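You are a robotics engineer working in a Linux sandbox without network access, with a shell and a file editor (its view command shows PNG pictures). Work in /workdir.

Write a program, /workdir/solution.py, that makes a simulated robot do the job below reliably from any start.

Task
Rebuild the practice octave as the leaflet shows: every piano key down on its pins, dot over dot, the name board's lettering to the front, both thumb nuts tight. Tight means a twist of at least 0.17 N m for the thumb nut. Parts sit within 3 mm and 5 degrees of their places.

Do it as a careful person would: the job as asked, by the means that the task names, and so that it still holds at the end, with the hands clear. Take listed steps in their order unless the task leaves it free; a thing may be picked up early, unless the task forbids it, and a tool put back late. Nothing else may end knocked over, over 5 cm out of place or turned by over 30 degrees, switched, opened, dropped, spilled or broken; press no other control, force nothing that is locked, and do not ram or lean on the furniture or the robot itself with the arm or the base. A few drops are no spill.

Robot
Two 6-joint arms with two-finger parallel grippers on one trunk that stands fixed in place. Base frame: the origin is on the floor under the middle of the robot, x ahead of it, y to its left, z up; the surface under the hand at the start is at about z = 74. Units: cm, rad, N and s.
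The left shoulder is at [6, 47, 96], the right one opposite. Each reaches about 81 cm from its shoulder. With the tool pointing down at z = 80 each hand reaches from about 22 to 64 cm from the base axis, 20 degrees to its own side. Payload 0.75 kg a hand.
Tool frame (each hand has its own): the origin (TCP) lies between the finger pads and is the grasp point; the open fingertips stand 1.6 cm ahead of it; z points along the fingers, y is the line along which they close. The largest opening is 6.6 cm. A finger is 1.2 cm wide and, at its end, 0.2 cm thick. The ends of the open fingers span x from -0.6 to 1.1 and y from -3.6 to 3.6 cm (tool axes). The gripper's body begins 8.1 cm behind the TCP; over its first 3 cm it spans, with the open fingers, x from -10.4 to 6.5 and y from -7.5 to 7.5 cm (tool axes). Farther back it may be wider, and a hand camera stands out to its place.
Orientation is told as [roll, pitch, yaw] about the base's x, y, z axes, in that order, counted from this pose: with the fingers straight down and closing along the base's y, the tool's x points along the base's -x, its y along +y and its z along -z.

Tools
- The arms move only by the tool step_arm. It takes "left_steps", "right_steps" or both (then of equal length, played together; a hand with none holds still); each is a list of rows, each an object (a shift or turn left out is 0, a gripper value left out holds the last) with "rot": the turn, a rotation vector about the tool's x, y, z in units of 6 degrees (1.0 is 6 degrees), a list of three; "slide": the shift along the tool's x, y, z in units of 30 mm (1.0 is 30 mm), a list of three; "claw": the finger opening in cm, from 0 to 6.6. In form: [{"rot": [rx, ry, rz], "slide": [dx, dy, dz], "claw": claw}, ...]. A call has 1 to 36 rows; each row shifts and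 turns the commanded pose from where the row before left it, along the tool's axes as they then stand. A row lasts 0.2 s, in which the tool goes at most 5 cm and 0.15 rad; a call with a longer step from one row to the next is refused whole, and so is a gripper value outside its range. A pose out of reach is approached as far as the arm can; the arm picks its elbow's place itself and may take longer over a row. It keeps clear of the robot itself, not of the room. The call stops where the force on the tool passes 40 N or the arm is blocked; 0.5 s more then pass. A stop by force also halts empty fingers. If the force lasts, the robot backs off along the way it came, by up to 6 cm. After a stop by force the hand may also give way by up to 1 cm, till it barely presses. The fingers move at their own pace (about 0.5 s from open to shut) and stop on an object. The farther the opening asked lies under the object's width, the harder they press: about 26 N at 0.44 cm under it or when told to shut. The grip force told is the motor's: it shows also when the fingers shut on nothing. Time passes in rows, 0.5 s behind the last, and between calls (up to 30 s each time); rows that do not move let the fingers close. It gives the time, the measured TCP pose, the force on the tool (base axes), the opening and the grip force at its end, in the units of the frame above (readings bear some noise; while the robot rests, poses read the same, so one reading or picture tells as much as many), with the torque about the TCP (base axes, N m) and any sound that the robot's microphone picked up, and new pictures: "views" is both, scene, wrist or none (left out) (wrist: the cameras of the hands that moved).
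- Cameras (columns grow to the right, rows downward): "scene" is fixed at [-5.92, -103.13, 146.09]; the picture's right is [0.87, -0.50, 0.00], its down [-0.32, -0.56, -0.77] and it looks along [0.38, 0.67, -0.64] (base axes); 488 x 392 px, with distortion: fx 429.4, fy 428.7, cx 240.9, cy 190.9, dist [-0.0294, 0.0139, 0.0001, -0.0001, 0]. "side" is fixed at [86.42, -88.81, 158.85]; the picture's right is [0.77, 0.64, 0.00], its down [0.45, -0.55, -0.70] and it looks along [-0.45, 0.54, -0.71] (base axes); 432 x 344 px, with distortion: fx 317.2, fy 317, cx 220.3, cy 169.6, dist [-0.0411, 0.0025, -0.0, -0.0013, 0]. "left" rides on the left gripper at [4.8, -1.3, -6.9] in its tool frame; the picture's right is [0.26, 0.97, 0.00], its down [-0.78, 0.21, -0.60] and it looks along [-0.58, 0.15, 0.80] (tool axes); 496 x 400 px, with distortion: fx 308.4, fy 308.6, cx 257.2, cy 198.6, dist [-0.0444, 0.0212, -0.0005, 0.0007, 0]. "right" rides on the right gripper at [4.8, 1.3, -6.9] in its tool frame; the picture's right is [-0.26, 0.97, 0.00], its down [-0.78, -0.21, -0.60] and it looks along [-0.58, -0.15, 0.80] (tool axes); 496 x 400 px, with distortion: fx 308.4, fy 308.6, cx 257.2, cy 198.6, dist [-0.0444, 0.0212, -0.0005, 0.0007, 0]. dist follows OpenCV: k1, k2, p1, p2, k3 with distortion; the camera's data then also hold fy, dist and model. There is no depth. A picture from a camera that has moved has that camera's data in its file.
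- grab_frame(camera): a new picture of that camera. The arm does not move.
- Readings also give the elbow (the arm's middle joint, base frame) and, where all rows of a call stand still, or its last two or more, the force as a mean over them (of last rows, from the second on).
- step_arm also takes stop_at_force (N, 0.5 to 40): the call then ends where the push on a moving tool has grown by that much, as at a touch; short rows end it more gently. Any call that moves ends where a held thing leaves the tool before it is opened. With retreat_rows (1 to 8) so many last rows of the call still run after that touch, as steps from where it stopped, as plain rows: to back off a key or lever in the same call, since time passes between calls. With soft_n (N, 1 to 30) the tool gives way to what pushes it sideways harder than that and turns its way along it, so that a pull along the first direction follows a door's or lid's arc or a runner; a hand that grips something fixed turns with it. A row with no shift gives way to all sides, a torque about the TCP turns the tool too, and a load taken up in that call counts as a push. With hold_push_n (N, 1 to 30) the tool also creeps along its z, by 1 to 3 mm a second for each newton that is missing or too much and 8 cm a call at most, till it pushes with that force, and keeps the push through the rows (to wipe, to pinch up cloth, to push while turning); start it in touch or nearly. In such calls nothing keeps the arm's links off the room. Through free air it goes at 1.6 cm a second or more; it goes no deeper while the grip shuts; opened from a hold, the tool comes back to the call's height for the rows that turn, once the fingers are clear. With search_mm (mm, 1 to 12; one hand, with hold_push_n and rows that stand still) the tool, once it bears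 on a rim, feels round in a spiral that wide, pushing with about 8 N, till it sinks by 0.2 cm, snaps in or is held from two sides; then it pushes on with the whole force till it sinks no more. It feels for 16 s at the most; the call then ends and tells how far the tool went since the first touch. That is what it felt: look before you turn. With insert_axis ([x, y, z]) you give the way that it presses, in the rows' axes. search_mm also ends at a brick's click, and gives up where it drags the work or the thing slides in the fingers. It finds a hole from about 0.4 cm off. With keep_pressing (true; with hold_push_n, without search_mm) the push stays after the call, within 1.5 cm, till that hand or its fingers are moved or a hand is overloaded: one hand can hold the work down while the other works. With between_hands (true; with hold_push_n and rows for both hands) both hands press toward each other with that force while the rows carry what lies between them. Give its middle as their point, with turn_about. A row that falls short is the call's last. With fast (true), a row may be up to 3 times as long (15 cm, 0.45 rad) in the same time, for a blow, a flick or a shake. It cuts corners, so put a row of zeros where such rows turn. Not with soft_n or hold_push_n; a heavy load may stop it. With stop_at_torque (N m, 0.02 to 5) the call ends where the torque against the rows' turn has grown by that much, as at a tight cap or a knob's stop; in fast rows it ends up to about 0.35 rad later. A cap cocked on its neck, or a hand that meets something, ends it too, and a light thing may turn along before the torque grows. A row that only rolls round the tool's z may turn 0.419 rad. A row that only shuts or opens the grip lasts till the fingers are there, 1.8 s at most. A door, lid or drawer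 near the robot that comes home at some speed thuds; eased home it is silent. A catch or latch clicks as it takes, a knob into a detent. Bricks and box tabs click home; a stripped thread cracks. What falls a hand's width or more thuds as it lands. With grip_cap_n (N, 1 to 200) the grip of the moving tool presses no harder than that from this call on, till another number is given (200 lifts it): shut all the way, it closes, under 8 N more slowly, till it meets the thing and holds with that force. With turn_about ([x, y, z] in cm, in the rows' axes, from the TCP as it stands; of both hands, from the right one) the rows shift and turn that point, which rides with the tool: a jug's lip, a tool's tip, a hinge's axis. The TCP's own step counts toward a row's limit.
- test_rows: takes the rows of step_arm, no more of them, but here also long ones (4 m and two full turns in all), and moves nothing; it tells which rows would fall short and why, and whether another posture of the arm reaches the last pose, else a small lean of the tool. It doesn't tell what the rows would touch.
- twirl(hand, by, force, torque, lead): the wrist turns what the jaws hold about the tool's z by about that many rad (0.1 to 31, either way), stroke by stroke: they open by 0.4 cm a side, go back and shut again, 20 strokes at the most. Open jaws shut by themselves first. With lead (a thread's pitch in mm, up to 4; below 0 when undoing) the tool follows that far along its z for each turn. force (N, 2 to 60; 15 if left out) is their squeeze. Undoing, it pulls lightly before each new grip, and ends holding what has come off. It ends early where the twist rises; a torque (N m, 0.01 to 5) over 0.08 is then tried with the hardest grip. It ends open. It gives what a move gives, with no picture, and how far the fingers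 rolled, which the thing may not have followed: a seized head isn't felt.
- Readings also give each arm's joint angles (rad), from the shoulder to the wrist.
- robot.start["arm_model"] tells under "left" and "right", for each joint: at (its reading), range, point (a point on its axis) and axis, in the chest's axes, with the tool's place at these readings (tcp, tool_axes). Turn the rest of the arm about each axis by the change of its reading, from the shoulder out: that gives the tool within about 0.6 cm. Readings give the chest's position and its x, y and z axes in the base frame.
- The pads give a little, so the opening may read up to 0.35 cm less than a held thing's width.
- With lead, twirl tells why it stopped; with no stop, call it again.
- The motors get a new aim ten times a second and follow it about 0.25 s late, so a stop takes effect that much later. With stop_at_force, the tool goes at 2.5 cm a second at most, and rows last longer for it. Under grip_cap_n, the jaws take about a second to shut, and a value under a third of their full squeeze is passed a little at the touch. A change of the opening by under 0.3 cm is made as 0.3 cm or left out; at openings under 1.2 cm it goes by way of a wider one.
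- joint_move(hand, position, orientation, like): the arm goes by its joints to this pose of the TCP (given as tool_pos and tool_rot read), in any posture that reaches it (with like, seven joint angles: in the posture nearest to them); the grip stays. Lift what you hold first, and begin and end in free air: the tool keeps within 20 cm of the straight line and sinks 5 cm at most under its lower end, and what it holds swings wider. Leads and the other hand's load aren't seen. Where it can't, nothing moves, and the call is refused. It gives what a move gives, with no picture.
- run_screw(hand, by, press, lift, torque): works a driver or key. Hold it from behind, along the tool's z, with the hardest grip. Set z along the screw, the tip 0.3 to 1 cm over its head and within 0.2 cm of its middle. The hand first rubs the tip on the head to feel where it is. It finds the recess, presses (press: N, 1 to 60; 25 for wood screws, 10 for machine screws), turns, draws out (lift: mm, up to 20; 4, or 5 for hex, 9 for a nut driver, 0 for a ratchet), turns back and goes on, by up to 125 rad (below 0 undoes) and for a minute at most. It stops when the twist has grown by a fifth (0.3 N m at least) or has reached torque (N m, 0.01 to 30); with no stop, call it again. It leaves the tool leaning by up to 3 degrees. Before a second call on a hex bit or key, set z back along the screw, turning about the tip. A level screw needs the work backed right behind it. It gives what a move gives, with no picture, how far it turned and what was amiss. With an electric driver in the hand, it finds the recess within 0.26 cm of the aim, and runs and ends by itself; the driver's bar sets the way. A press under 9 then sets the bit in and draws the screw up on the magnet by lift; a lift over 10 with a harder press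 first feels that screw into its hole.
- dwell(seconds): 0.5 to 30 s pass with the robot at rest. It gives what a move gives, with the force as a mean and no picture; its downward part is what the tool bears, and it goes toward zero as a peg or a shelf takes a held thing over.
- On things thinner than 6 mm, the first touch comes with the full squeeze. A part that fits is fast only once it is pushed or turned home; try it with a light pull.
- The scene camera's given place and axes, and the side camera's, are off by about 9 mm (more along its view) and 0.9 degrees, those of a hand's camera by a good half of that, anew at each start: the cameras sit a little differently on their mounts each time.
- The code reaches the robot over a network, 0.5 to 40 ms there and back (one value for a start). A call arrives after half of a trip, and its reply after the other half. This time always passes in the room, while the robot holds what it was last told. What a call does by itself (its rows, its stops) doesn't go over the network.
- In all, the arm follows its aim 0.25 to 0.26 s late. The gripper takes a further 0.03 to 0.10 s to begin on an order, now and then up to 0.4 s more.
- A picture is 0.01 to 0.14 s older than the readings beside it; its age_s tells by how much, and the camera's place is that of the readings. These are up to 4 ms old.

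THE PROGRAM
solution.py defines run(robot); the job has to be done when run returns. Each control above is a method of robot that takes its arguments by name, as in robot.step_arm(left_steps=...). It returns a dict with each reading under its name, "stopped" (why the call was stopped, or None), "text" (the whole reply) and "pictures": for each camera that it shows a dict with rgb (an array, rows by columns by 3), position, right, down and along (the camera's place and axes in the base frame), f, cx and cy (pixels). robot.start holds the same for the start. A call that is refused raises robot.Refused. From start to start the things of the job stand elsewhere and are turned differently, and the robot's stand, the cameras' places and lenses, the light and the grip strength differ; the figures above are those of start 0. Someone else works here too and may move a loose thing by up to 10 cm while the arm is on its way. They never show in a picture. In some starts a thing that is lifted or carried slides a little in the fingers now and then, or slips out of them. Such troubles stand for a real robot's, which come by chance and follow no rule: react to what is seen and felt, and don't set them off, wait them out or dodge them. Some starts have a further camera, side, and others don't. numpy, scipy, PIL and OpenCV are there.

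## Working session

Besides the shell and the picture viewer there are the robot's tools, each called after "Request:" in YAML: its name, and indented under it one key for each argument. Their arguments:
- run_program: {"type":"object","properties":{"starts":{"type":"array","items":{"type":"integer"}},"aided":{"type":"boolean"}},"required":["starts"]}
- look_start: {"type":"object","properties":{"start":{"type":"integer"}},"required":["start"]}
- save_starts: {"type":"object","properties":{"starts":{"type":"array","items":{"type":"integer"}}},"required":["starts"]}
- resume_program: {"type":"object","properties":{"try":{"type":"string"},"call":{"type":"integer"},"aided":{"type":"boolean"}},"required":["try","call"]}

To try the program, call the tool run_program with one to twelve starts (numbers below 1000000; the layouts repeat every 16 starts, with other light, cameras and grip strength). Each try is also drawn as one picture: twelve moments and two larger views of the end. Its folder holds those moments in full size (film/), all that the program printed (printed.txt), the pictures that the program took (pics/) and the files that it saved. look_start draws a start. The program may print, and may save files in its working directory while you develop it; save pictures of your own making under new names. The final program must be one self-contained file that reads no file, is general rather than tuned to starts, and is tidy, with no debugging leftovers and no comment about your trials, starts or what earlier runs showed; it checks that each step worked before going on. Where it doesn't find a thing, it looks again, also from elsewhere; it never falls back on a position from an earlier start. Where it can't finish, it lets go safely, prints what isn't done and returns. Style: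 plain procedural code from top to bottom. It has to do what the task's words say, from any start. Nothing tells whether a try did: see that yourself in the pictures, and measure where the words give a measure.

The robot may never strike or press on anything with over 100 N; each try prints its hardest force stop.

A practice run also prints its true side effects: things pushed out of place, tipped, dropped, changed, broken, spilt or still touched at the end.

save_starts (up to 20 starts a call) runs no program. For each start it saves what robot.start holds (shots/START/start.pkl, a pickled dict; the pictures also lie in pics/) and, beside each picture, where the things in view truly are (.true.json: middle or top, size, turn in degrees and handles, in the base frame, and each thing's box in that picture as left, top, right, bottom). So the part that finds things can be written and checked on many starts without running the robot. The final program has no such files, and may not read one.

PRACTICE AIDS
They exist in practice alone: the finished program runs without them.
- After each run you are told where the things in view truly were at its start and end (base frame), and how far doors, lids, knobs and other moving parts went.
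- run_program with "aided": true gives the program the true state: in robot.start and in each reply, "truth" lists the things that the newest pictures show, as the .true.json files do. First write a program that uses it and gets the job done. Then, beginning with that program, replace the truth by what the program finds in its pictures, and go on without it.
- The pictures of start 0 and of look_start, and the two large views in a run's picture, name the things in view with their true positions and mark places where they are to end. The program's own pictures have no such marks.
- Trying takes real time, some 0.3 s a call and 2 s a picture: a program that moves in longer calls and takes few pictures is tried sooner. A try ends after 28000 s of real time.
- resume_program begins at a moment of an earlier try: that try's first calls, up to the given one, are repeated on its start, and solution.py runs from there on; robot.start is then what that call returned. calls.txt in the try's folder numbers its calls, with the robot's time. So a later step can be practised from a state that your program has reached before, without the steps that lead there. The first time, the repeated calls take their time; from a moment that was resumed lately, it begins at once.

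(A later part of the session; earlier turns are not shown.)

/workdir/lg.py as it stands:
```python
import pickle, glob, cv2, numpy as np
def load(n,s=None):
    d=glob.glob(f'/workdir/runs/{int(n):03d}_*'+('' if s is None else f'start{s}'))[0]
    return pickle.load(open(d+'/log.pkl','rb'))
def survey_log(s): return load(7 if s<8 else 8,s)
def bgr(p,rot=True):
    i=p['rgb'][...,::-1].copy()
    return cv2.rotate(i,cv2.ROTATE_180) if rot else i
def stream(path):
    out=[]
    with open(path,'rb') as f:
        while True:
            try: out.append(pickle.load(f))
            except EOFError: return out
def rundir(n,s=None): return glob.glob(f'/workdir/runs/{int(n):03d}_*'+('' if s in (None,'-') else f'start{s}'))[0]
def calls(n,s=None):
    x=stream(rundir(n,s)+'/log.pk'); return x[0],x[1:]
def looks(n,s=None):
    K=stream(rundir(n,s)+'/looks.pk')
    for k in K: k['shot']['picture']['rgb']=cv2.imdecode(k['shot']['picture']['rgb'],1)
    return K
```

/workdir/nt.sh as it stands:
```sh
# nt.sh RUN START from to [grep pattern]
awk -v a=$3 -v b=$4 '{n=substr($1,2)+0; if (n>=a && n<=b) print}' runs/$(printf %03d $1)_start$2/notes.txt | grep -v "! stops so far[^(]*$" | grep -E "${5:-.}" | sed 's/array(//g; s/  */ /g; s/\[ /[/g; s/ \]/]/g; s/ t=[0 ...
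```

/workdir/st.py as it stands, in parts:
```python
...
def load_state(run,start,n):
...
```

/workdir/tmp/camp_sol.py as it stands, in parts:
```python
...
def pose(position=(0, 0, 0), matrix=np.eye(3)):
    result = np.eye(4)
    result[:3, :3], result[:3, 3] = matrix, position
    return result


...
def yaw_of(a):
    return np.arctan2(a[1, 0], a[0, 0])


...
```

```bash
cd /workdir; for s in 106 118; do echo == $s; ls -la runs/029_start$s | head -20 | cut -c20-; tail -3 runs/029_start$s/printed.txt; tail -4 runs/029_start$s/calls.txt | cut -c1-200; tail -6 runs/029_start$s/notes.txt | cut -c1-200; grep checkpoint runs/029_start$s/notes.txt | tail -3; done; free -m; dmesg 2>/dev/null | tail -5; tail -25 tmp/camp.txt | cut -c1-170
```

```text
== 106

t agent     4096 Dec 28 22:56 .
t agent     4096 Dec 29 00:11 ..
t agent     8125 Jan  1  1970 calls.txt
t agent     4096 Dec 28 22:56 film
t agent  1316716 Jan  1  1970 film.png
t agent  3141811 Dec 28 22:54 log.pk
t agent 12790192 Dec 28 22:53 looks.pk
t agent    22610 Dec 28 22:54 notes.txt
t agent    12288 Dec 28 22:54 pics
t agent        0 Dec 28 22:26 printed.txt
t agent   135748 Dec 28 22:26 solution.py
t agent   528011 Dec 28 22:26 state_0.pkl
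t agent   794412 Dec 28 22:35 state_121.pkl
t agent   794609 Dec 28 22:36 state_145.pkl
t agent   794799 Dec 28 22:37 state_171.pkl
t agent   794982 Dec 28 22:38 state_187.pkl
t agent   794961 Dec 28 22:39 state_212.pkl
t agent   795158 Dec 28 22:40 state_235.pkl
t agent   795341 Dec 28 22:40 state_252.pkl
391 823.4 s step_arm
392 831.4 s step_arm
393 833.4 s step_arm
394 834.3 s step_arm
[387 t=812] inspect 0.6 0.59 151.0 0.35 73.0 [-0.024 -0.013  0.025 -0.001 -0.003  0.001] [-0.075 -0.014 -0.187  0.001  0.001 -0.002]
[389 t=819] inspect 0.59 0.58 123.0 0.51 719.0 [-0.016  0.004  0.021 -0.     0.002 -0.002] [ 0.016 -0.038  0.093 -0.002  0.002 -0.002]
[391 t=823] inspect 0.5 0.45 121.0 0.5 705.0 [ 0.034 -0.011 -0.045  0.    -0.003  0.   ] [ 0.026 -0.036  0.082 -0.001  0.001 -0.002]
[391 t=823] hover [ 0.086 -0.003  3.296  0.001 -0.004  0.002] -0.6
[392 t=831] down [ 0.04  -0.003  2.281 -0.002  0.002 -0.001] [-0.2, 0.0, -0.4]
[393 t=833] down [-0.058 -0.017  1.308  0.001 -0.004 -0.002] [-3.1, -4.5, -1.8]
[339 t=706] checkpoint 339 MB
[355 t=744] checkpoint 339 MB
[379 t=796] checkpoint 369 MB
== 118

t agent    4096 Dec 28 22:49 .
t agent    4096 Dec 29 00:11 ..
t agent    5731 Jan  1  1970 calls.txt
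t agent    4096 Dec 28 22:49 film
t agent 1290560 Jan  1  1970 film.png
t agent 2888285 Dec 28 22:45 log.pk
t agent 8765785 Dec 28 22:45 looks.pk
t agent   15101 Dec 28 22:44 notes.txt
t agent   12288 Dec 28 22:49 pics
t agent      91 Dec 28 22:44 printed.txt
t agent  135748 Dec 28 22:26 solution.py
t agent  528011 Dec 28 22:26 state_0.pkl
t agent  794433 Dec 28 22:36 state_111.pkl
t agent  794412 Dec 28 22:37 state_138.pkl
t agent  794609 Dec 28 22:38 state_161.pkl
t agent  794799 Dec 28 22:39 state_185.pkl
t agent  794982 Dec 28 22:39 state_201.pkl
t agent  794968 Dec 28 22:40 state_226.pkl
t agent  795158 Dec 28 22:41 state_249.pkl
Setback: the red key slipped out of the hand.
Setback: the purple key is not where it was.
277 584.0 s step_arm
278 584.8 s step_arm
279 590.0 s step_arm
280 590.8 s step_arm
[263 t=541] set down [ 0.018  0.076  0.09   0.001 -0.002  0.003] -0.1
[265 t=544] checkpoint 382 MB
[265 t=544] == purple key right 0.31 0 0 False
[268 t=559] sight purple key right 0.05 0.02 145.0 [ 0.014  0.182 -0.    -0.     0.    -0.025] [ 0.07   0.038  0.111 -0.003  0.001 -0.005]
[268 t=559] SETBACK the purple key is not where it was
[268 t=559] checkpoint 382 MB
[249 t=509] checkpoint 382 MB
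[265 t=544] checkpoint 382 MB
[268 t=559] checkpoint 382 MB
               total        used        free      shared  buff/cache   available
Mem:            3984         806        2207          13        1225        3178
Swap:              0           0           0
1012 4 ok   0)] calls 802 real 240 setbacks 2 
1013 5 ok   0)] calls 847 real 217 setbacks 2 
1014 6 ok   0)] calls 897 real 237 setbacks 2 
1015 7 ok   0)] calls 853 real 204 setbacks 2 
1016 8 ok   0)] calls 797 real 240 setbacks 2 
1017 9 FAIL ne] calls 620 real 272 setbacks 12 ['Setback: the hands cannot get at the front strip.', 'Not done: front strip, name board, rail, thumb nut, thumb nut.']
1018 10 FAIL ne] calls 763 real 306 setbacks 12 ['Setback: the grip missed the front strip.', 'Not done: front strip, name board, rail, thumb nut, thumb nut.']
1019 11 ok   0)] calls 804 real 248 setbacks 2 
1020 12 FAIL ne] calls 886 real 649 setbacks 11 ['Setback: the front strip is not where it was.', 'Not done: front strip, name board, rail, thumb nut, thumb nut.']
1021 13 ok   0)] calls 826 real 611 setbacks 2 
1022 14 FAIL .022] up [-0.  0.  1.] setbacks 2 ['Setback: the red key is not where it was.', '   <mock 480> DROP black key [32.923  2.994 77.015]']
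1023 15 FAIL  hit black key -0.55 0 setbacks 1 ['   <mock 337> DROP black key [38.657 -7.879 80.165]', '   <mock 337> black key fell [-0.065  0.075 -0.647 -0.122 -0.266  
1024 0 ok   0)] calls 772 real 546 setbacks 2 
1025 1 ok   0)] calls 796 real 469 setbacks 2 
1026 2 FAIL ne] calls 643 real 514 setbacks 12 ['Setback: the hands cannot get at the front strip.', 'Not done: front strip, name board, rail, thumb nut, thumb nut.']
1027 3 FAIL ne] calls 752 real 409 setbacks 11 ['Setback: the grip missed the front strip.', 'Not done: front strip, name board, rail, thumb nut, thumb nut.']
1028 4 FAIL  setbacks 0 []
1029 5 ok   0)] calls 811 real 314 setbacks 2 
1030 6 ok   0)] calls 792 real 306 setbacks 2 
1031 7 ok   0)] calls 860 real 368 setbacks 2 
1032 8 ok   0)] calls 836 real 342 setbacks 2 
1033 9 ok   0)] calls 795 real 272 setbacks 2 
1034 10 ok   0)] calls 792 real 262 setbacks 2 
1035 11 ok   0)] calls 807 real 281 setbacks 2 
1036 12 ok   0)] calls 828 real 353 setbacks 2 
```

```bash
cd /workdir && cat src/a_geo.py | head -30; cat src/c_vis.py | cut -c1-170
```

```text
import functools
import itertools

import cv2
import numpy as np
from scipy.spatial import ConvexHull
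from scipy.spatial.transform import Rotation


class Record:
    def __init__(self, **fields):
        self.__dict__.update(fields)


class Setback(Exception):
    """A step did not work out."""


# ---------------------------------------------------------------- poses (4 x 4, cm)

X, Y, Z = np.eye(3)
DOWN = np.diag([-1.0, 1.0, -1.0])


def turn(vector):
    return cv2.Rodrigues(np.array(vector, float))[0]


def turn_vector(matrix):
    return Rotation.from_matrix(matrix).as_rotvec()


# ---------------------------------------------------------------- matching shapes to pictures

GLEAM = np.array([[0.55, 0.55, 0.35], [0.25, 0.3, 0.55], *0.1 * np.eye(3)])  # how the colour of polished brass may vary


def to_pixels(picture, flat):
    """Pixels of points on the camera's plane z = 1."""
    x, y = flat[..., 0], flat[..., 1]
    k1, k2, p1, p2, k3 = picture.get("dist", np.zeros(5))
    r = np.minimum(x * x + y * y, 2.5)
    scale = 1 + r * (k1 + r * (k2 + r * k3))
    column = picture["f"] * (x * scale + 2 * p1 * x * y + p2 * (r + 2 * x * x)) + picture["cx"]
    row = picture.get("fy", picture["f"]) * (y * scale + p1 * (r + 2 * y * y) + 2 * p2 * x * y) + picture["cy"]
    return column.astype(np.float32), row.astype(np.float32)


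def colours_at(picture, flat):
    """Colours at a two-dimensional array of such points, and which of them lie in the picture."""
    column, row = to_pixels(picture, flat)
    height, width = picture["rgb"].shape[:2]
    inside = (column > 2) & (column < width - 3) & (row > 2) & (row < height - 3)
    return cv2.remap(picture["rgb"].astype(np.float32), column, row, cv2.INTER_LINEAR), inside


def cast(bodies, flat):
    """Depth, paint, face normal and body of what each ray meets first; bodies are (shape, pose in camera)."""
    corners = np.concatenate([apply(a, form.corners) for form, a in bodies])
    planes, flat = np.concatenate([form.planes @ inverse(a) for form, a in bodies], dtype=np.float32), flat.astype(np.float32)
    paints = np.concatenate([form.paint for form, a in bodies])
    owners = np.concatenate([np.full(len(form.paint), n) for n, (form, a) in enumerate(bodies)])
    outline = corners[..., :2] / np.maximum(corners[..., 2:], 1e-3)
    crosses = (corners[..., 2].min(1) < 1e-3)[:, None]
    low, high = np.where(crosses, -9, outline.min(1)), np.where(crosses, 9, outline.max(1))
    near = ((flat[:, :1] > low[:, 0]) & (flat[:, :1] < high[:, 0])
            & (flat[:, 1:] > low[:, 1]) & (flat[:, 1:] < high[:, 1]))
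    ray, item = np.nonzero(near)
    tested = planes[item]
    slope = tested[..., 0] * flat[ray, :1] + tested[..., 1] * flat[ray, 1:] + tested[..., 2]
    depth = -tested[..., 3] / np.where(np.abs(slope) < 1e-9, 1e-9, slope)
    entries = np.where(slope < 0, depth, -np.inf)
    entry, face = entries.max(1), entries.argmax(1)
    hits = np.flatnonzero((entry > 0) & (entry < np.where(slope >= 0, depth, np.inf).min(1)))
    hits = hits[np.argsort(entry[hits])]
    hits = hits[np.unique(ray[hits], return_index=True)[1]]
    met = Record(depth=np.full(len(flat), 999.0), paint=np.full(len(flat), PAINT["table"]),
                 normal=np.zeros((len(flat), 3)), body=np.full(len(flat), -1))
    met.depth[ray[hits]], met.paint[ray[hits]] = entry[hits], paints[item[hits]]
    met.normal[ray[hits]], met.body[ray[hits]] = tested[hits, face[hits], :3], owners[item[hits]]
    return met


def shaded(met, up):
    """The logarithms of the colours that the rays meet; steep faces are darker."""
    paints, aslant = LOG_PAINTS[met.paint], np.where(met.body < 0, 0, 1 - np.clip(met.normal @ up, 0, 1))
    return paints - (0.29 * aslant * (paints.mean(1) - 3.3))[:, None]


def edge_points(form, a, spacing):
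    """Points in the camera's frame along those edges of a shape that face it, evenly spaced in the picture."""
    facing = form.faces @ inverse(a)[:, 3] > 0
    chosen = np.flatnonzero(np.where(form.sharp, facing.any(1), facing[:, 0] != facing[:, 1]))
    ends = apply(a, form.ends[chosen])
    walls = np.array([[1, 0, 0.9], [-1, 0, 0.9], [0, 1, 0.72], [0, -1, 0.72], [0, 0, 1]])
    first, last = ends[:, 0] @ walls.T - 0.2, ends[:, 1] @ walls.T - 0.2
    crossing = first / np.where(np.abs(first - last) < 1e-9, 1e-9, first - last)
    begin = np.where(first < 0, np.where(last < 0, 2, crossing), 0).max(1)
    end = np.where(last < 0, crossing, 1).min(1)
    kept = begin < end
    chosen, ends, begin, end = chosen[kept], ends[kept], begin[kept], end[kept]
    along = ends[:, 1] - ends[:, 0]
    p, q = ends[:, 0] + begin[:, None] * along, ends[:, 0] + end[:, None] * along
    span = q[:, :2] / q[:, 2:] - p[:, :2] / p[:, 2:]
    length = np.linalg.norm(span, axis=1)
    counts = (np.minimum(2 * length / spacing, length / spacing + 1.5) + (chosen * 0.618) % 1).astype(int)
    edge = np.repeat(np.arange(len(counts)), counts)
    share = (np.arange(len(edge)) - np.repeat(np.cumsum(counts) - counts, counts) + 0.5) / counts[edge]
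    share = share * p[edge, 2] / (share * p[edge, 2] + (1 - share) * q[edge, 2])
    across = np.c_[-span[edge, 1], span[edge, 0]] / length[edge, None]
    return p[edge] + share[:, None] * (q - p)[edge], across, chosen[edge]


def find_edges(picture, bodies, sought, reach, up, spacing=6.0, masks=()):
    """For points on the visible edges of the sought bodies: the likeliest edges in the picture across them."""
    pixel = 1 / picture["f"]
    found = [edge_points(*bodies[n], spacing * pixel) for n in sought]
    points, across, edge = (np.concatenate(column) for column in zip(*found))
    body = np.concatenate([np.full(len(item[0]), n) for n, item in zip(sought, found)])
    flat, count = points[:, :2] / points[:, 2:], len(points)
    met = cast(bodies, np.concatenate([flat - 1.6 * pixel * across, flat + 1.6 * pixel * across, flat]))
    one, two = slice(0, count), slice(count, 2 * count)
    paints = shaded(met, up)
    change = paints[two] - paints[one]
    shines = (met.paint[one] == PAINT["brass"]) != (met.paint[two] == PAINT["brass"])
    differs = (np.abs(change).max(1) > 0.2) | shines
    bends = (met.normal[one] * met.normal[two]).sum(1) < 0.75
    steps = np.abs(met.depth[one] - met.depth[two]) > 0.04 * points[:, 2]
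    keep = (met.depth[2 * count:] > points[:, 2] - 0.08) & (differs | bends | steps)
    keep &= (met.body[one] == body) | (met.body[two] == body)
    if len(masks):
        keep &= cast(masks, flat).depth > points[:, 2]
    change = change[keep]
    seen = Record(points=points[keep], across=across[keep], flat=flat[keep], body=body[keep], edge=edge[keep],
                  clear=differs[keep], outline=(met.body[one] != met.body[two])[keep], inside=np.zeros(keep.sum(), bool),
                  offsets=np.zeros((keep.sum(), 4)), odds=np.zeros((keep.sum(), 4)))
    if not keep.any():
        return seen

    stations = np.arange(-reach - 3, reach + 4)
    line = seen.flat[:, None] + stations[:, None] * pixel * seen.across[:, None]
    sideways = (seen.across[:, ::-1] * [pixel, -pixel])[:, None]
    profile, inside = colours_at(picture, line)
    for side in (-1.3, 1.3):
        profile += colours_at(picture, line + side * sideways)[0]
    profile /= 3
    slope = np.linalg.norm(profile[:, 4:-2] - profile[:, 2:-4], axis=2)
    logs = np.log(profile + 15)
    step = (logs[:, 5:-1] + logs[:, 6:] - logs[:, 1:-5] - logs[:, :-6]) / 2
    miss = step - change[:, None]
    spread = (0.22 ** 2 * np.ones((3, 3)) + 0.06 ** 2 * np.eye(3) + 0.35 ** 2 * change[:, :, None] * change[:, None, :]
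              + shines[keep, None, None] * (GLEAM.T @ GLEAM))
    likeness = np.exp(-0.4 * np.einsum("nsi,nij,nsj->ns", miss, np.linalg.inv(spread), miss, optimize=True))
    contrast = (slope / (profile[:, 3:-3].mean(2) + 25)) ** 2
    odds = (likeness + 0.01) * contrast / (contrast + 0.2 ** 2) * (inside[:, :-6] & inside[:, 6:])
    odds[:, 1:-1] *= (slope[:, 1:-1] >= slope[:, :-2]) & (slope[:, 1:-1] > slope[:, 2:])
    best = 1 + np.argsort(-odds[:, 1:-1], axis=1)[:, :4]
    before, peak, after = (np.take_along_axis(slope, best + k, 1) for k in (-1, 0, 1))
    seen.offsets = best - reach + np.clip(0.5 * (after - before) / (np.abs(2 * peak - before - after) + 1e-6), -1, 1)
    seen.odds = np.take_along_axis(odds, best, 1) * np.where(seen.clear, 1.0, 0.35)[:, None]
    seen.inside = inside[:, reach] & inside[:, reach + 6]
    return seen


def assign(seen, moved, blur):
    """Residuals and weights of edge points that have moved so many pixels, for a given uncertainty."""
    miss = seen.offsets - moved[:, None]
    odds = seen.odds * np.exp(-0.5 * (miss / blur) ** 2)
    total = odds.sum(1) + 1e-9
    return (odds * miss).sum(1) / total, total / (total + 0.08)


def edge_jacobian(points, across, focal, a):
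    """Pixels across the edges per unit of a twist in the frame a (a pose in the camera's frame)."""
    slope = focal * np.c_[across, -(across * points[:, :2]).sum(1) / points[:, 2]] / points[:, 2:]
    return np.c_[slope @ a[:3, :3], np.cross(points - a[:3, 3], slope) @ a[:3, :3]]
```

```bash
cd /workdir && cat src/f_find.py | cut -c1-170; cat src/e_fit.py | cut -c1-170
```

```text
# ---------------------------------------------------------------- finding things on maps seen from above

CELL = 0.3
MAP_XS, MAP_YS = np.arange(-12, 110, CELL), np.arange(-108, 84, CELL)
WORKTOP = ((10, 86), (-84, 60))
ALL_YAWS = np.arange(0, 2 * np.pi, 0.04)
TINT_AXES = np.array([[1, 1, 1], [1, -1, 0], [1, 1, -2]], np.float32) / np.array([[3], [1], [2]], np.float32)
TINT_SPREADS = {"table": (0.2, 0.04, 0.03), "white": (0.13, 0.04, 0.06), "black": (0.2, 0.035, 0.035),
                "mahogany": (0.2, 0.08, 0.06), "felt": (0.2, 0.05, 0.04), "wood": (0.14, 0.035, 0.05),
                "board": (0.17, 0.035, 0.05), "brass": (0.2, 0.04, 0.07)}


def cells_at(points):
    """Rows and columns on the maps."""
    cells = ((points[..., :2] - (MAP_XS[0], MAP_YS[0])) / CELL).astype(int)
    return cells[..., 0].clip(0, len(MAP_XS) - 1), cells[..., 1].clip(0, len(MAP_YS) - 1)


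def patch(xs, ys):
    """The map cells between these bounds."""
    return np.outer(*((axis > low) & (axis < high) for axis, (low, high) in ((MAP_XS, xs), (MAP_YS, ys))))


def patch_round(a, reach):
    return patch(*((value - reach, value + reach) for value in a[:2, 3]))


def open_pixels(shot):
    """Where a picture is not hidden by the fingers."""
    clear = np.ones(shot.picture["rgb"].shape[:2], np.float32)
    for corners in apply(inverse(shot.arm.mount), shot.fingers.corners):
        flat = corners[:, :2] / np.maximum(corners[:, 2:], 0.3)
        outline = flat * shot.picture["f"] + (shot.picture["cx"], shot.picture["cy"])
        cv2.fillConvexPoly(clear, cv2.convexHull(outline.astype(np.int32)), 0)
    return cv2.erode(clear, np.ones((11, 11)))


def raw_tints(shot):
    """Brightness and two hues of each pixel."""
    return np.log(cv2.GaussianBlur(shot.picture["rgb"].astype(np.float32), (0, 0), 0.7) + 15) @ TINT_AXES.T


def commonest_hue(shots):
    hues = np.concatenate([raw_tints(shot)[open_pixels(shot) > 0][::7, 1:] for shot in shots])
    counts, first, second = np.histogram2d(*hues.T, 100, ((-0.8, 0.2), (-0.4, 0.6)))
    i, j = np.unravel_index(cv2.GaussianBlur(counts, (0, 0), 3).argmax(), counts.shape)
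    return np.array([first[i], second[j]]) + 0.005


@functools.lru_cache(20)
def tints(shot):
    """The picture's tints, evened out by those of the table in it."""
    tint, table = raw_tints(shot), TINT_AXES @ LOG_PAINTS[PAINT["table"]]
    levels = tint[(np.abs(tint[..., 1:] - shot.arm.table_hue).max(2) < 0.06) & (open_pixels(shot) > 0), 0]
    return (tint + table - np.r_[np.median(levels) if len(levels) > 500 else table[0], shot.arm.table_hue]).astype(np.float32)


def likeness(tint, paint):
    miss = (tint - TINT_AXES @ LOG_PAINTS[PAINT[paint]]) / TINT_SPREADS.get(paint, (0.2, 0.12, 0.14))
    return (1 / (1 + np.exp(np.minimum(0.5 * (miss ** 2).sum(-1), 30) - 3.5))).astype(np.float32)


def expected_paints(shot, things):
    """The paint that the things would show at each pixel."""
    picture = shot.picture
    height, width = picture["rgb"].shape[:2]
    pixels = np.dstack(np.meshgrid(np.arange(1.5, width, 4), np.arange(1.5, height, 4)))
    lens = np.array([[picture["f"], 0, picture["cx"]], [0, picture["f"], picture["cy"]], Z])
    flat = cv2.undistortPoints(pixels.reshape(-1, 1, 2), lens, np.array(picture.get("dist", np.zeros(5))))[:, 0]
    paints = cast(bodies_in(shot, things)[1] + masks_in(shot), flat).paint.reshape(pixels.shape[:2])
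    return cv2.resize(paints.astype(np.uint8), (width, height), interpolation=cv2.INTER_NEAREST)


def likenesses(shot, paints, expected):
    """How much each pixel looks like each of the paints. What shows its expected paint counts as table, and half as itself."""
    tint = tints(shot)
    alike = {paint: np.minimum(likeness(tint, paint), np.where(expected == PAINT[paint], np.float32(0.5), 1)) for paint in paints}
    alike["table"] = sum(likeness(tint, list(PAINTS)[number]) * (expected == number) for number in np.unique(expected))
    return alike


def make_maps(shots, layers, known=()):
    """For each (height, paint): how much each cell at that height looks like the paint.

    A cell counts as table if any shot shows the table through it; of what the shelf hides, nothing is known.
    """
    total, weight = (np.full((len(layers), len(MAP_XS), len(MAP_YS)), prior, np.float32) for prior in (0.004, 0.01))
    for shot in shots:
        expected, clear, camera = expected_paints(shot, known), open_pixels(shot), camera_pose(shot)
        alike, past_shelf = likenesses(shot, {paint for height, paint in layers}, expected), clear * (expected != PAINT["shelf"])
        near = tuple(slice(*np.searchsorted(axis, (middle - 45, middle + 45))) for axis, middle in zip((MAP_XS, MAP_YS), camera[:2, 3]))
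        xs, ys = np.meshgrid(MAP_XS[near[0]], MAP_YS[near[1]], indexing="ij")
        for level in {height for height, paint in layers}:
            points = apply(inverse(camera), np.dstack([xs, ys, np.full(xs.shape, level)]))
            pixels = to_pixels(shot.picture, points[..., :2] / np.maximum(points[..., 2:], 0.1))
            seen, shown = (cv2.remap(mask, *pixels, cv2.INTER_NEAREST) for mask in (clear, past_shelf if level < SHELF else clear))
            steep = shown * ((camera[2, 3] - level) / np.linalg.norm(points, axis=2)) ** 4
            for n, (height, paint) in enumerate(layers):
                if height == level:
                    value = cv2.remap(alike[paint], *pixels, cv2.INTER_LINEAR)
                    if paint == "table":
                        total[n][near] = np.maximum(total[n][near], value * seen)
                        weight[n][near] = np.maximum(weight[n][near], seen)
                    else:
                        total[n][near] += value * steep
                        weight[n][near] += steep
    return np.divide(total, weight, out=total)


def stencil(form, rest):
    """Points on and around the top of a shape that lies in the pose rest: places, layers on the maps and weights."""
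    corners = apply(rest, form.corners.reshape(-1, 3))
    spans = [np.linspace(low + 0.3, high - 0.3, min(int((high - low) / 1.2), 9) * 2 + 3)
             for low, high in zip(corners.min(0)[:2], corners.max(0)[:2])]
    points = np.array(list(itertools.product(*(np.r_[span[0] - 0.9, span, span[-1] + 0.9] for span in spans))))
    met = cast([(form, pose((0, 0, 9000), DOWN) @ rest)], points * [-1, 1] / (9000 - corners[:, 2].max()))
    inside = met.body == 0
    distance = np.linalg.norm(points[:, None] - points[inside], axis=2)
    heights = np.round((9000 - met.depth[inside][distance.argmin(1)] - 0.2) / 0.6) * 0.6 + 0.2
    around = ~inside & (distance.min(1) > 0.8)
    kept = inside | around
    layers = [(round(height, 1), list(PAINTS)[paint]) for height, paint in zip(heights[kept], met.paint[kept])]
    weights = np.where(inside, 0.65 / inside.sum(), 0.35 / around.sum())
    return Record(points=points[kept], layers=layers, weights=weights[kept].astype(np.float32), rest=rest)


def search(shots, stencils, area, yaws, count, known=()):
    """For each stencil the best places in the area, as (score, pose)."""
    layers = sorted({layer for item in stencils for layer in item.layers})
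    maps = make_maps(shots, layers, known)
    results = []
    for item in stencils:
        numbers = np.array([layers.index(layer) for layer in item.layers])
        central = numbers[np.linalg.norm(item.points, axis=1) < 1.3]
        seeds = np.flatnonzero(area & (maps[[n for n in central if layers[n][1] != "table"]].max(0) > 0.41))
        scores = np.zeros((len(yaws), len(seeds)), np.float32)
        for n, yaw in enumerate(yaws):
            rows, columns = np.round(item.points @ turn(Z * yaw)[:2, :2].T / CELL).astype(int).T
            for jump, weight in zip(numbers * area.size + rows * len(MAP_YS) + columns, item.weights):
                scores[n] += weight * maps.ravel()[seeds + jump]
        places = np.c_[MAP_XS[seeds // len(MAP_YS)], MAP_YS[seeds % len(MAP_YS)]]
        best, found = scores.max(0), []
        while len(found) < count and best.any():
            n = best.argmax()
            a = flat_pose(*places[n], 0, yaws[scores[:, n].argmax()])
            found.append((float(best[n]), a @ item.rest))
            best[(np.abs((places - places[n]) @ a[:2, :2]) < item.points.max(0) * [0.8, 1]).all(1)] = 0
        results.append(found)
    return results


# ---------------------------------------------------------------- fitting cameras and things to pictures

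WIDE = ((40, 18), (28, 12), (18, 7), (10, 4), (6, 2), (4, 1))  # pixels: how far to seek edges, and how sure they are
MEDIUM, FINE = WIDE[2:], WIDE[4:]
OFFSET_SPREAD = np.array([0.025, 0.012, 0.012, 0.05, 0.02, 0.03])
CAMERA_SPREAD = np.array([0.15, 0.15, 0.15, 0.004, 0.004, 0.004])


def lying(a, shift, yaw):
    """The spread of the pose a where it can only slide and turn on a level top."""
    upward = np.arange(3) == np.abs(a[2, :3]).argmax()
    return np.r_[np.where(upward, 1e-3, shift), np.where(upward, yaw, 1e-4)]


def take_shot(bench, arm):
    """The picture of this hand's camera in the last reply."""
    other = other_arm(bench, arm)
    return Record(picture=bench.reply["pictures"][arm.side], arm=arm, joints=arm.joints, opening=arm.opening,
                  fingers=finger_mask(arm.opening), other=(other.opening, other.pose), slack=np.zeros(6))


def camera_pose(shot):
    return tool_poses(shot.arm, shot.joints[None] + shot.arm.offsets)[0] @ shot.arm.mount @ twist(shot.slack)


def masks_in(shot):
    """The fingers of both hands, as shapes and poses in the camera's frame."""
    opening, a = shot.other
    return [(shot.fingers, inverse(shot.arm.mount)), (finger_mask(round(opening, 1)), inverse(camera_pose(shot)) @ a)]


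def camera_jacobian(shot):
    """The camera's twist per unit of each joint's offset."""
    poses = tool_poses(shot.arm, shot.joints + shot.arm.offsets + 1e-4 * np.eye(7, 6, -1)) @ shot.arm.mount
    return np.array([untwist(inverse(poses[0]) @ a) for a in poses[1:]]).T / 1e-4


def in_view(form, a):
    corners = apply(a, list(itertools.product(*zip(form.low, form.high))))
    walls = np.array([[1, 0, 0.9], [-1, 0, 0.9], [0, 1, 0.72], [0, -1, 0.72]])
    return (corners @ walls.T > 0).any(0).all()


def bodies_in(shot, things):
    """Those of the things that may show in a shot, and their shapes and poses in the camera's frame."""
    view = inverse(camera_pose(shot))
    placed = {thing: inverse(shot.arm.mount) @ thing.grip if thing.holder is shot.arm else view @ thing.pose
              for thing in things if thing.pose is not None}
    shown = [thing for thing, a in placed.items() if in_view(thing.form, a)]
    return shown, [(thing.form, placed[thing]) for thing in shown]


def refine(shots, things, spreads, schedule, arms=(), slack=CAMERA_SPREAD):
    """Shifts the cameras, the things named in spreads and the arms' joint offsets till the edges match.

    With no slack the cameras stay as they are, and the other things count only for what they hide.

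    Gives for each thing the number of its clear edge points, and the share of them that were found,
    lengthwise or crosswise, whichever is less. Fitted parts go and count with the frame.
    """
    cameras = [] if slack is None else shots
    unknowns = [*arms, *cameras, *spreads]
    columns = {unknown: np.arange(6) + 6 * n for n, unknown in enumerate(unknowns)}
    firmness = np.concatenate([OFFSET_SPREAD] * len(arms) + [slack] * len(cameras) + list(spreads.values())) ** -2.0
    strayed = np.concatenate([arm.offsets for arm in arms] + [shot.slack for shot in cameras] + [np.zeros(6)] * len(spreads))
    leaders = {thing: thing.base if thing.base in things and thing not in spreads else thing for thing in things}
    for reach, blur in schedule:
        terms = []
        for shot in shots:
            shown, bodies = bodies_in(shot, things)
            sought = [n for n, thing in enumerate(shown) if cameras or thing in spreads]
            if not sought:
                continue
            seen = find_edges(shot.picture, bodies, sought, reach, camera_pose(shot)[2, :3], masks=masks_in(shot))
            focal = shot.picture["f"]
            standing = np.array([thing.holder is not shot.arm for thing in shown])[seen.body, None]
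            blocks = {shot: -edge_jacobian(seen.points, seen.across, focal, np.eye(4)) * standing} if cameras else {}
            if shot.arm in arms:
                blocks[shot.arm] = blocks[shot] @ camera_jacobian(shot)
            for n, thing in enumerate(shown):
                if thing in spreads:
                    moved = np.array([leaders[other] is thing for other in shown])[seen.body, None]
                    blocks[thing] = edge_jacobian(seen.points, seen.across, focal, bodies[n][1]) * moved
            terms.append((seen, shown, bodies, np.hstack(list(blocks.values())), np.concatenate([columns[k] for k in blocks])))
        step = np.zeros(len(firmness))
        for spread in np.geomspace(blur, blur / 2, 5):
            normal, pull = np.diag(firmness), -firmness * (strayed + step)
            for seen, shown, bodies, jacobian, where in terms:
                miss, seen.found = assign(seen, jacobian @ step[where], spread)
                weighted = jacobian.T * seen.found / (4 * spread ** 2 + 1)
                normal[np.ix_(where, where)] += weighted @ jacobian
                pull[where] += weighted @ miss
            step += np.linalg.solve(normal, pull)
        strayed += step
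        for arm in arms:
            arm.offsets = strayed[columns[arm]]
        for shot in cameras:
            shot.slack = strayed[columns[shot]]
        for thing in spreads:
            thing.pose = thing.pose @ twist(step[columns[thing]])
            if thing.holder:
                thing.grip = thing.grip @ twist(step[columns[thing]])
        for thing, leader in leaders.items():
            if leader is not thing:
                thing.pose = leader.pose @ thing.place
    matches = {thing: Record(found=np.zeros(3), sought=np.zeros(3)) for thing in things}
    for seen, shown, bodies, jacobian, where in terms:
        for n, thing in enumerate(shown):
            own = np.array([thing in (other, leaders[other]) for other in shown])[seen.body] & seen.clear & seen.inside
            ways = edge_jacobian(seen.points[own], seen.across[own], 1, bodies[n][1])[:, :3] ** 2
            ways /= ways.sum(1, keepdims=True)
            matches[thing].found += seen.found[own] @ ways
            matches[thing].sought += ways.sum(0)
    for match in matches.values():
        match.share, match.count = (match.found / (match.sought + 1))[:2].min(), match.sought.sum()
        match.overall = match.found.sum() / (match.count + 8)
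        match.good = match.overall > 0.18 and ((match.found + 1) / (match.sought + 3))[:2].min() > 0.2
    return matches


def mount_in(shot):
    """Where the hand's camera sits on the tool, from the fingers' edges in one of its pictures."""
    picture, fingers = shot.picture, shape(finger_solids(shot.opening))
    axes = Rotation.from_matrix(np.array([picture["right"], picture["down"], picture["along"]]).T).as_matrix()
    told = mount = inverse(tool_poses(shot.arm, shot.joints[None])[0]) @ pose(picture["position"], axes)
    firmness = np.diag(0.5 / np.repeat([0.4, 0.01], 3) ** 2)
    for reach, blur in ((45, 20), *WIDE[1:]):
        seen = find_edges(picture, [(fingers, inverse(mount))], [0], reach, axes[2], 4.0)
        useful = seen.outline & seen.inside & (apply(mount, seen.points)[:, 2] > -3.6)
        jacobian = -edge_jacobian(seen.points, seen.across, picture["f"], np.eye(4))
        strayed, step = untwist(inverse(told) @ mount), np.zeros(6)
        for spread in np.geomspace(blur, blur / 2, 8):
            miss, found = assign(seen, jacobian @ step, spread)
            weighted = jacobian.T * found * useful / (4 * max(spread, 0.7) ** 2)
            step += np.linalg.solve(weighted @ jacobian + firmness, weighted @ miss - firmness @ (strayed + step))
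        mount = mount @ twist(step)
    return untwist(mount)
```

```bash
cd /workdir && for s in 119 116 111; do grep checkpoint runs/029_start$s/notes.txt | awk '{if ($4!=p) printf "%s %s MB; ", $1, $4; p=$4}'; echo; done; W=200 ./nt.sh 29 108 440 456;  W=200 ./nt.sh 29 108 637 690 | grep -v checkpoint | head -30; cat st.py lk.py | cut -c1-200
```

```text
[0 91 MB; [38 278 MB; [55 301 MB; [55 302 MB; [77 353 MB; [402 364 MB; [443 365 MB; [603 367 MB; [786 412 MB; 
[0 92 MB; [38 255 MB; [57 300 MB; [80 382 MB; [399 554 MB; [420 769 MB; 
[0 91 MB; [38 297 MB; [56 301 MB; [95 305 MB; [186 314 MB; [275 315 MB; [373 316 MB; [393 687 MB; 
[440] inspect 0.54 0.57 94.0 0.4 855.0 [-0.01 0.001 0.024 0. 0.002 -0.001] [0.033 -0.057 -0.041 0.002 -0.004 -0.]
[444] inspect 0.52 0.53 83.0 0.39 829.0 [0.02 -0.006 -0.052 0.001 -0.003 -0.002] [0.045 -0.049 -0.032 0.002 -0.005 -0.]
[444] hover [0.026 -0.045 3.396 -0.004 -0.003 -0.001] -0.9
[445] down [0.004 -0.031 2.198 0.001 0.002 0.001] [3.6, 3.6, -1.7]
[446] down [-0.034 0.024 1.155 -0.001 -0. 0.001] [5.8, 5.4, -0.7]
[447] inspect 0.77 0.79 84.0 0.33 792.0 [-0.01 0.018 0.033 0.008 0.001 -0.001] [0.016 -0.053 -0.011 0.002 -0.004 -0.]
[447] REALIGN [np.float64(0.3840074970952072), np.float64(0.3349720021309897), np.float64(0.3340207061282296), np.float64(0.33462693631239016), np.float64(0.3349996112066237)] [0.016 -0.053 -0.011 0.0
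[447] threaded [-0.049 0.036 1.156 0.008 0.001 0.001] [4.4, 5.1, -0.5]
[451] checked 0.62 0.63 109.0 [-0.025 -0.033 0.015 -0.002 -0.002 0.001] [-0.008 0.038] [23.8 -5.322 74. -0. -0. 0.011] [0.154 0.046 0.07 0.001 -0.003 -0.002]
[451] checkpoint 430 MB
[451] == black key right 0.0 0 0 False
[453] sight black key right 0.01 0.01 151.0 [0.031 -0.041 0. 0. 0. 0.001] [0.044 -0.032 0.057 0. 0.002 -0.001]
[453] SETBACK the black key is not where it was
[453] checkpoint 430 MB
[637] sought black key True 0.5 [39.144 48.53 74.064 0.002 0.005 -2.93]
[637] == black key left 2.07 0 0 True
[639] sight black key left 0.41 0.37 263.0 [-0.009 -0.004 0. 0. -0. 0.001] [0.025 0.024 -0.011 -0.001 0. -0.001]
[641] sight black key left 0.54 0.52 308.0 [0.004 0.011 -0. 0. -0. -0.] [0.017 0.035 -0.054 0.001 0. 0.]
[643] gripped 1.13 [-0. -0.048 -0.071 -0.002 0.003 0.002]
[645] inspect 0.72 0.51 96.0 0.0 0.0 [-0.053 -0.006 -0.034 0.006 -0.002 -0.001] [0. 0. 0. 0. 0. 0.]
[647] inspect 0.67 0.53 96.0 0.0 0.0 [0.001 0. 0.01 0.004 -0.001 -0.] [0. 0. 0. 0. 0. 0.]
[650] set down [-0.028 -0.033 0.088 0.003 -0.001 0.001] -1.4
[652] == black key right 0.3 -0.1 0 False
[656] sight black key right 0.11 0.11 145.0 [-0.042 -0.154 0. 0. 0. -0.001] [-0.012 -0.028 0.002 0. 0. 0.]
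[656] SETBACK the black key is not where it was
[666] sought black key True 0.44 [7.944 -0.19 83.404 -0.006 -0.004 -2.092]
[666] == black key right 0.4 0 0 False
[668] sight black key right 0.17 0.12 149.0 [-0.026 -0.043 -0. 0. 0. -0.001] [-0.002 -0.003 -0.007 0. 0. 0.]
[670] sight black key right 0.58 0.49 196.0 [-0.023 -0.04 -0. -0. 0. -0.001] [-0.001 0.044 -0.069 0.001 -0. -0.]
[672] gripped 1.13 [-0.013 0.078 -0.034 -0.002 -0. 0.005]
[674] inspect 0.74 0.77 126.0 0.0 0.0 [0.021 -0.004 -0.031 0.006 -0.004 -0.002] [0. 0. 0. 0. 0. 0.]
[677] inspect 0.6 0.6 125.0 0.4 760.0 [0.008 -0.011 -0.038 0.002 0.001 -0.] [0.089 -0.078 -0.052 0.004 -0.002 -0.003]
[679] inspect 0.53 0.5 88.0 0.44 756.0 [-0.001 -0.007 0.003 0.001 0.001 -0.001] [0.049 -0.073 -0.073 0.006 -0.002 0.]
[680] hover [0.057 0.055 3.257 0.006 -0. -0.004] -0.7
[681] down [0.067 -0.063 2.038 -0.002 0.001 0.002] [-2.4, -1.9, -2.0]
[682] down [0.1 -0.015 1.1 -0.005 0.002 0.002] [4.7, 5.9, 0.3]
[683] inspect 0.61 0.62 86.0 0.39 668.0 [0.004 -0.006 0.005 0.002 -0.002 -0.001] [0.019 -0.097 -0.096 0.004 -0.001 0.003]
[683] threaded [0.103 -0.023 1.114 -0.003 -0.004 -0.] [4.7, 5.3, 0.2]
[687] checked 0.63 0.64 91.0 [-0.033 0.016 0.12 -0.004 0. 0.004] [0.121 0.119] [23.85 -5.298 74.001 0. -0. 0.008] [0.09 -0.018 -0.024 -0.001 0.001 -0.]
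[687] == cheek block left 3.09 -0.6 0 True
[690] sight cheek block left 0.59 0.55 107.0 [0.115 0.194 -0. 0. -0. -0.] [0.094 -0.084 -0.168 -0.002 -0.002 0.001]
# bench from a checkpoint: load_state(run,start,n)
from dev import *
import dev, lg
def load_state(run,start,n):
    state=pickle.load(open(f'{lg.rundir(run,start)}/state_{n}.pkl','rb')); s,L=lg.calls(run,start)
    bench=Record(robot=None,arms=[Record(**a,held=None) for a in state['arms']],parts=make_parts(),frame=make_part("frame","fixed",frame_solids()),platform=make_platform(),backdrop=state['backdrop'].a
    bench.things=[bench.frame,bench.platform,*bench.parts]
    for t,d in zip(bench.things,state['things']):
        d.pop('place'); t.base=bench.frame if d.pop('fitted') else None; vars(t).update(d)
    for a,k in zip(bench.arms,state['held']):
        if k is not None: a.held=bench.things[k]; a.held.holder=a
    read_arms(bench,([e['r'] for e in L if e['n']==n] or [s])[0]); return bench
def load_shots(bench,run,start,lo,hi):
    out=[]
    for k in lg.looks(run,start):
        if lo<=k['n']<=hi:
            s=Record(**k['shot']); s.arm=[a for a in bench.arms if a.side==k['shot']['arm']['side']][0]; s.fingers=finger_mask(s.opening); s.slack=np.zeros(6); out.append(s)
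    return out
def show_shots(bench,shots,scale=.9,cols=4,extra=()):
    ims=[]
    for s in shots:
        im=shot_overlay(s,bench.things+list(extra),2); cv2.putText(im,str(getattr(s,'n','')),(5,35),0,1.2,(0,255,255),2); ims.append(im)
    mont(ims,'/workdir/tmp/a.png',scale/2,cols)
# lk.py RUN START "indices" scale cols [plain] : overlays of the logged looks -> tmp/a.png
from dev import *
from lg import looks
def rebuild(lk,before=False):
    shot=Record(**lk['shot']); shot.arm=Record(**lk['shot']['arm']); shot.fingers=finger_mask(shot.opening)
    if not hasattr(shot,'other'): shot.other=(6.6,pose((0,0,500)))
    things=[make_part('frame','fixed',frame_solids()),make_platform(),*make_parts()]
    for t,d,b in zip(things,lk['things'],lk['before']):
        t.pose,t.grip,t.base=d['pose'],d['grip'],things[0] if d['fitted'] else None
        if before: t.pose,t.grip=b
        t.holder=shot.arm if d['held']==shot.arm.side else (Record() if d['held'] else None)
    return shot,things
if __name__=='__main__':
    K=looks(sys.argv[1],sys.argv[2]); ims=[]
    ns=[k['n'] for k in K]
    for n in eval(sys.argv[3]):
        k=K[ns.index(n)] if n in ns else K[int(np.argmin(np.abs(np.array(ns)-n)))]
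        shot,things=rebuild(k); sc=float(sys.argv[4])
        im=cv2.resize(bgr(shot.picture),None,fx=2,fy=2,interpolation=cv2.INTER_CUBIC) if len(sys.argv)>6 else shot_overlay(shot,things,2)
        cv2.putText(im,str(k['n']),(5,35),0,1.2,(0,255,255),2); ims.append(im)
    mont(ims,'/workdir/tmp/a.png',sc/2,int(sys.argv[5]))
```

```bash
cd /workdir && python - <<'E'
from st import *
b=load_state(29,108,451)
for p in b.parts:
    if not p.base: print(p.name, None if p.pose is None else (np.round(p.pose[:3,3],1), round(yaw_of(p.pose),2)))
import lg
K=lg.looks(29,108); print([(k['n'],k['shot']['arm']['side'][0]) for k in K if k['n']<40 or 464<k['n']<490 or 602<k['n']<628])
E
python lk.py 29 108 "[453,656,668,480]" 1 2
```

```text
black key (array([ 35. , -42.6,  74. ]), np.float64(-0.06))
cheek block (array([55.5, -0.8, 74. ]), np.float64(1.65))
cheek block (array([ 73.9, -37. ,  74. ]), np.float64(2.83))
front strip (array([53.9, 42. , 74. ]), np.float64(2.62))
name board (array([57.2, 21.2, 74. ]), np.float64(1.73))
rail (array([ 52.6, -36.8,  74. ]), np.float64(-1.39))
thumb nut (array([ 62.1, -22.2,  74. ]), np.float64(-1.49))
thumb nut (array([ 64.4, -34.7,  74. ]), np.float64(-1.5))
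[(3, 'r'), (5, 'r'), (7, 'r'), (9, 'r'), (11, 'r'), (13, 'r'), (15, 'r'), (17, 'r'), (19, 'r'), (21, 'r'), (24, 'l'), (26, 'l'), (28, 'l'), (30, 'l'), (32, 'l'), (34, 'l'), (36, 'l'), (38, 'l'), (466, 'r'), (468, 'r'), (470, 'r'), (472, 'r'), (474, 'r'), (476, 'r'), (478, 'r'), (481, 'l'), (483, 'l'), (485, 'l'), (487, 'l'), (489, 'l'), (604, 'r'), (606, 'r'), (608, 'r'), (610, 'r'), (612, 'r'), (614, 'r'), (616, 'r'), (619, 'l'), (621, 'l'), (623, 'l'), (625, 'l'), (627, 'l')]
```

View /workdir/tmp/a.png

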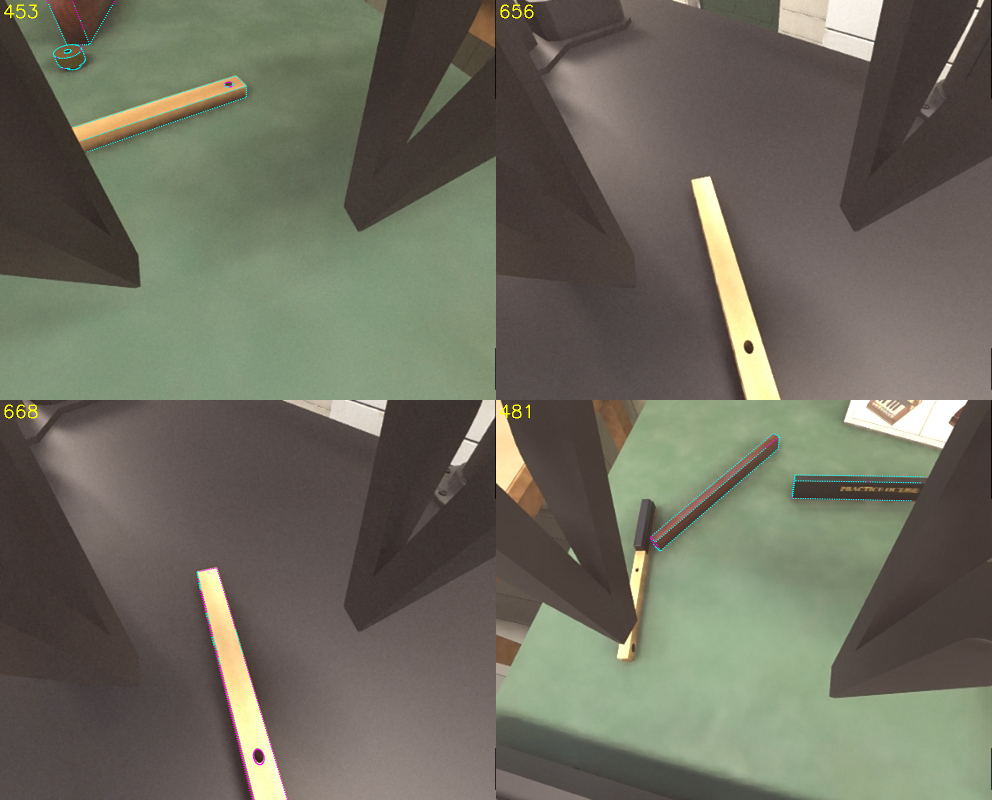

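```bash
cd /workdir && ls runs/029_start108/state_* | sed 's/.*state_//; s/.pkl//' | sort -n | tr '\n' ' '; python - <<'E'
from st import *
import glob
for n in sorted(int(f.split('_')[-1][:-4]) for f in glob.glob('runs/029_start108/state_*'))[1:]:
    if n>455: break
    b=load_state(29,108,n)
    print(n,[None if p.pose is None else 'on' if p.base else tuple(np.round(p.pose[:2,3]).astype(int).tolist()) for p in b.parts if p.kind=='black' or p.name=='teal key'])
E
python lk.py 29 108 "[24,26,28,30]" 1 2
```

```text
0 38 84 117 141 166 192 217 234 260 284 302 328 351 373 393 410 430 451 453 500 546 592 652 656 687 705 728 753 833 863 888 895 921 1035 1051 1139 1148 38 [None, (34, 17), (38, 33), (43, -20), (35, -43), (35, -43)]
84 [(31, 39), (38, 33), (34, 17), (43, -20), (35, -43), (35, -43)]
117 [(31, 39), (38, 33), (34, 17), (43, -20), (35, -43), (35, -43)]
141 [(31, 39), (38, 33), (34, 17), (43, -20), (35, -43), (35, -43)]
166 [(31, 39), (38, 34), (34, 17), (43, -20), (35, -43), (35, -43)]
192 [(31, 39), (38, 34), (34, 17), (43, -20), (35, -43), (35, -43)]
217 [(31, 39), (38, 34), (34, 17), (43, -20), (35, -43), (35, -43)]
234 [(13, 0), (38, 33), (34, 17), (43, -20), (35, -43), (35, -43)]
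260 ['on', (38, 33), (34, 17), (43, -20), (35, -43), (35, -43)]
284 ['on', (38, 33), (34, 17), (43, -20), (35, -43), (35, -43)]
302 ['on', (38, 33), (34, 17), (43, -20), (35, -43), (35, -43)]
328 ['on', (38, 33), (34, 17), (43, -20), (35, -43), (35, -43)]
351 ['on', (38, 33), (34, 17), (43, -20), (35, -42), (35, -43)]
373 ['on', 'on', (34, 17), (43, -20), (35, -42), (35, -43)]
393 ['on', 'on', 'on', (43, -20), (35, -42), (35, -43)]
410 ['on', 'on', 'on', (36, -30), (35, -42), (35, -43)]
430 ['on', 'on', 'on', 'on', (35, -43), (35, -43)]
451 ['on', 'on', 'on', 'on', 'on', (35, -43)]
453 ['on', 'on', 'on', 'on', 'on', None]Traceback (most recent call last):
  File "/workdir/lk.py", line 19, in <module>
    im=cv2.resize(bgr(shot.picture),None,fx=2,fy=2,interpolation=cv2.INTER_CUBIC) if len(sys.argv)>6 else shot_overlay(shot,things,2)
                                                                                                          ~~~~~~~~~~~~^^^^^^^^^^^^^^^
  File "/workdir/dev.py", line 21, in shot_overlay
    shown,bodies=bodies_in(shot,things)
                 ~~~~~~~~~^^^^^^^^^^^^^
  File "/workdir/src/e_fit.py", line 48, in bodies_in
    view = inverse(camera_pose(shot))
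                   ~~~~~~~~~~~^^^^^^
  File "/workdir/src/e_fit.py", line 25, in camera_pose
    return tool_poses(shot.arm, shot.joints[None] + shot.arm.offsets)[0] @ shot.arm.mount @ twist(shot.slack)
           ~~~~~~~~~~~~~~~~~~~~~~~~~~~~~~~~~~~~~~~~~~~~~~~~~~~~~~~~~~~~~~^~~~~~~~~~~~~~~~
ValueError: matmul: Input operand 1 does not have enough dimensions (has 0, gufunc core with signature (n?,k),(k,m?)->(n?,m?) requires 1)
```

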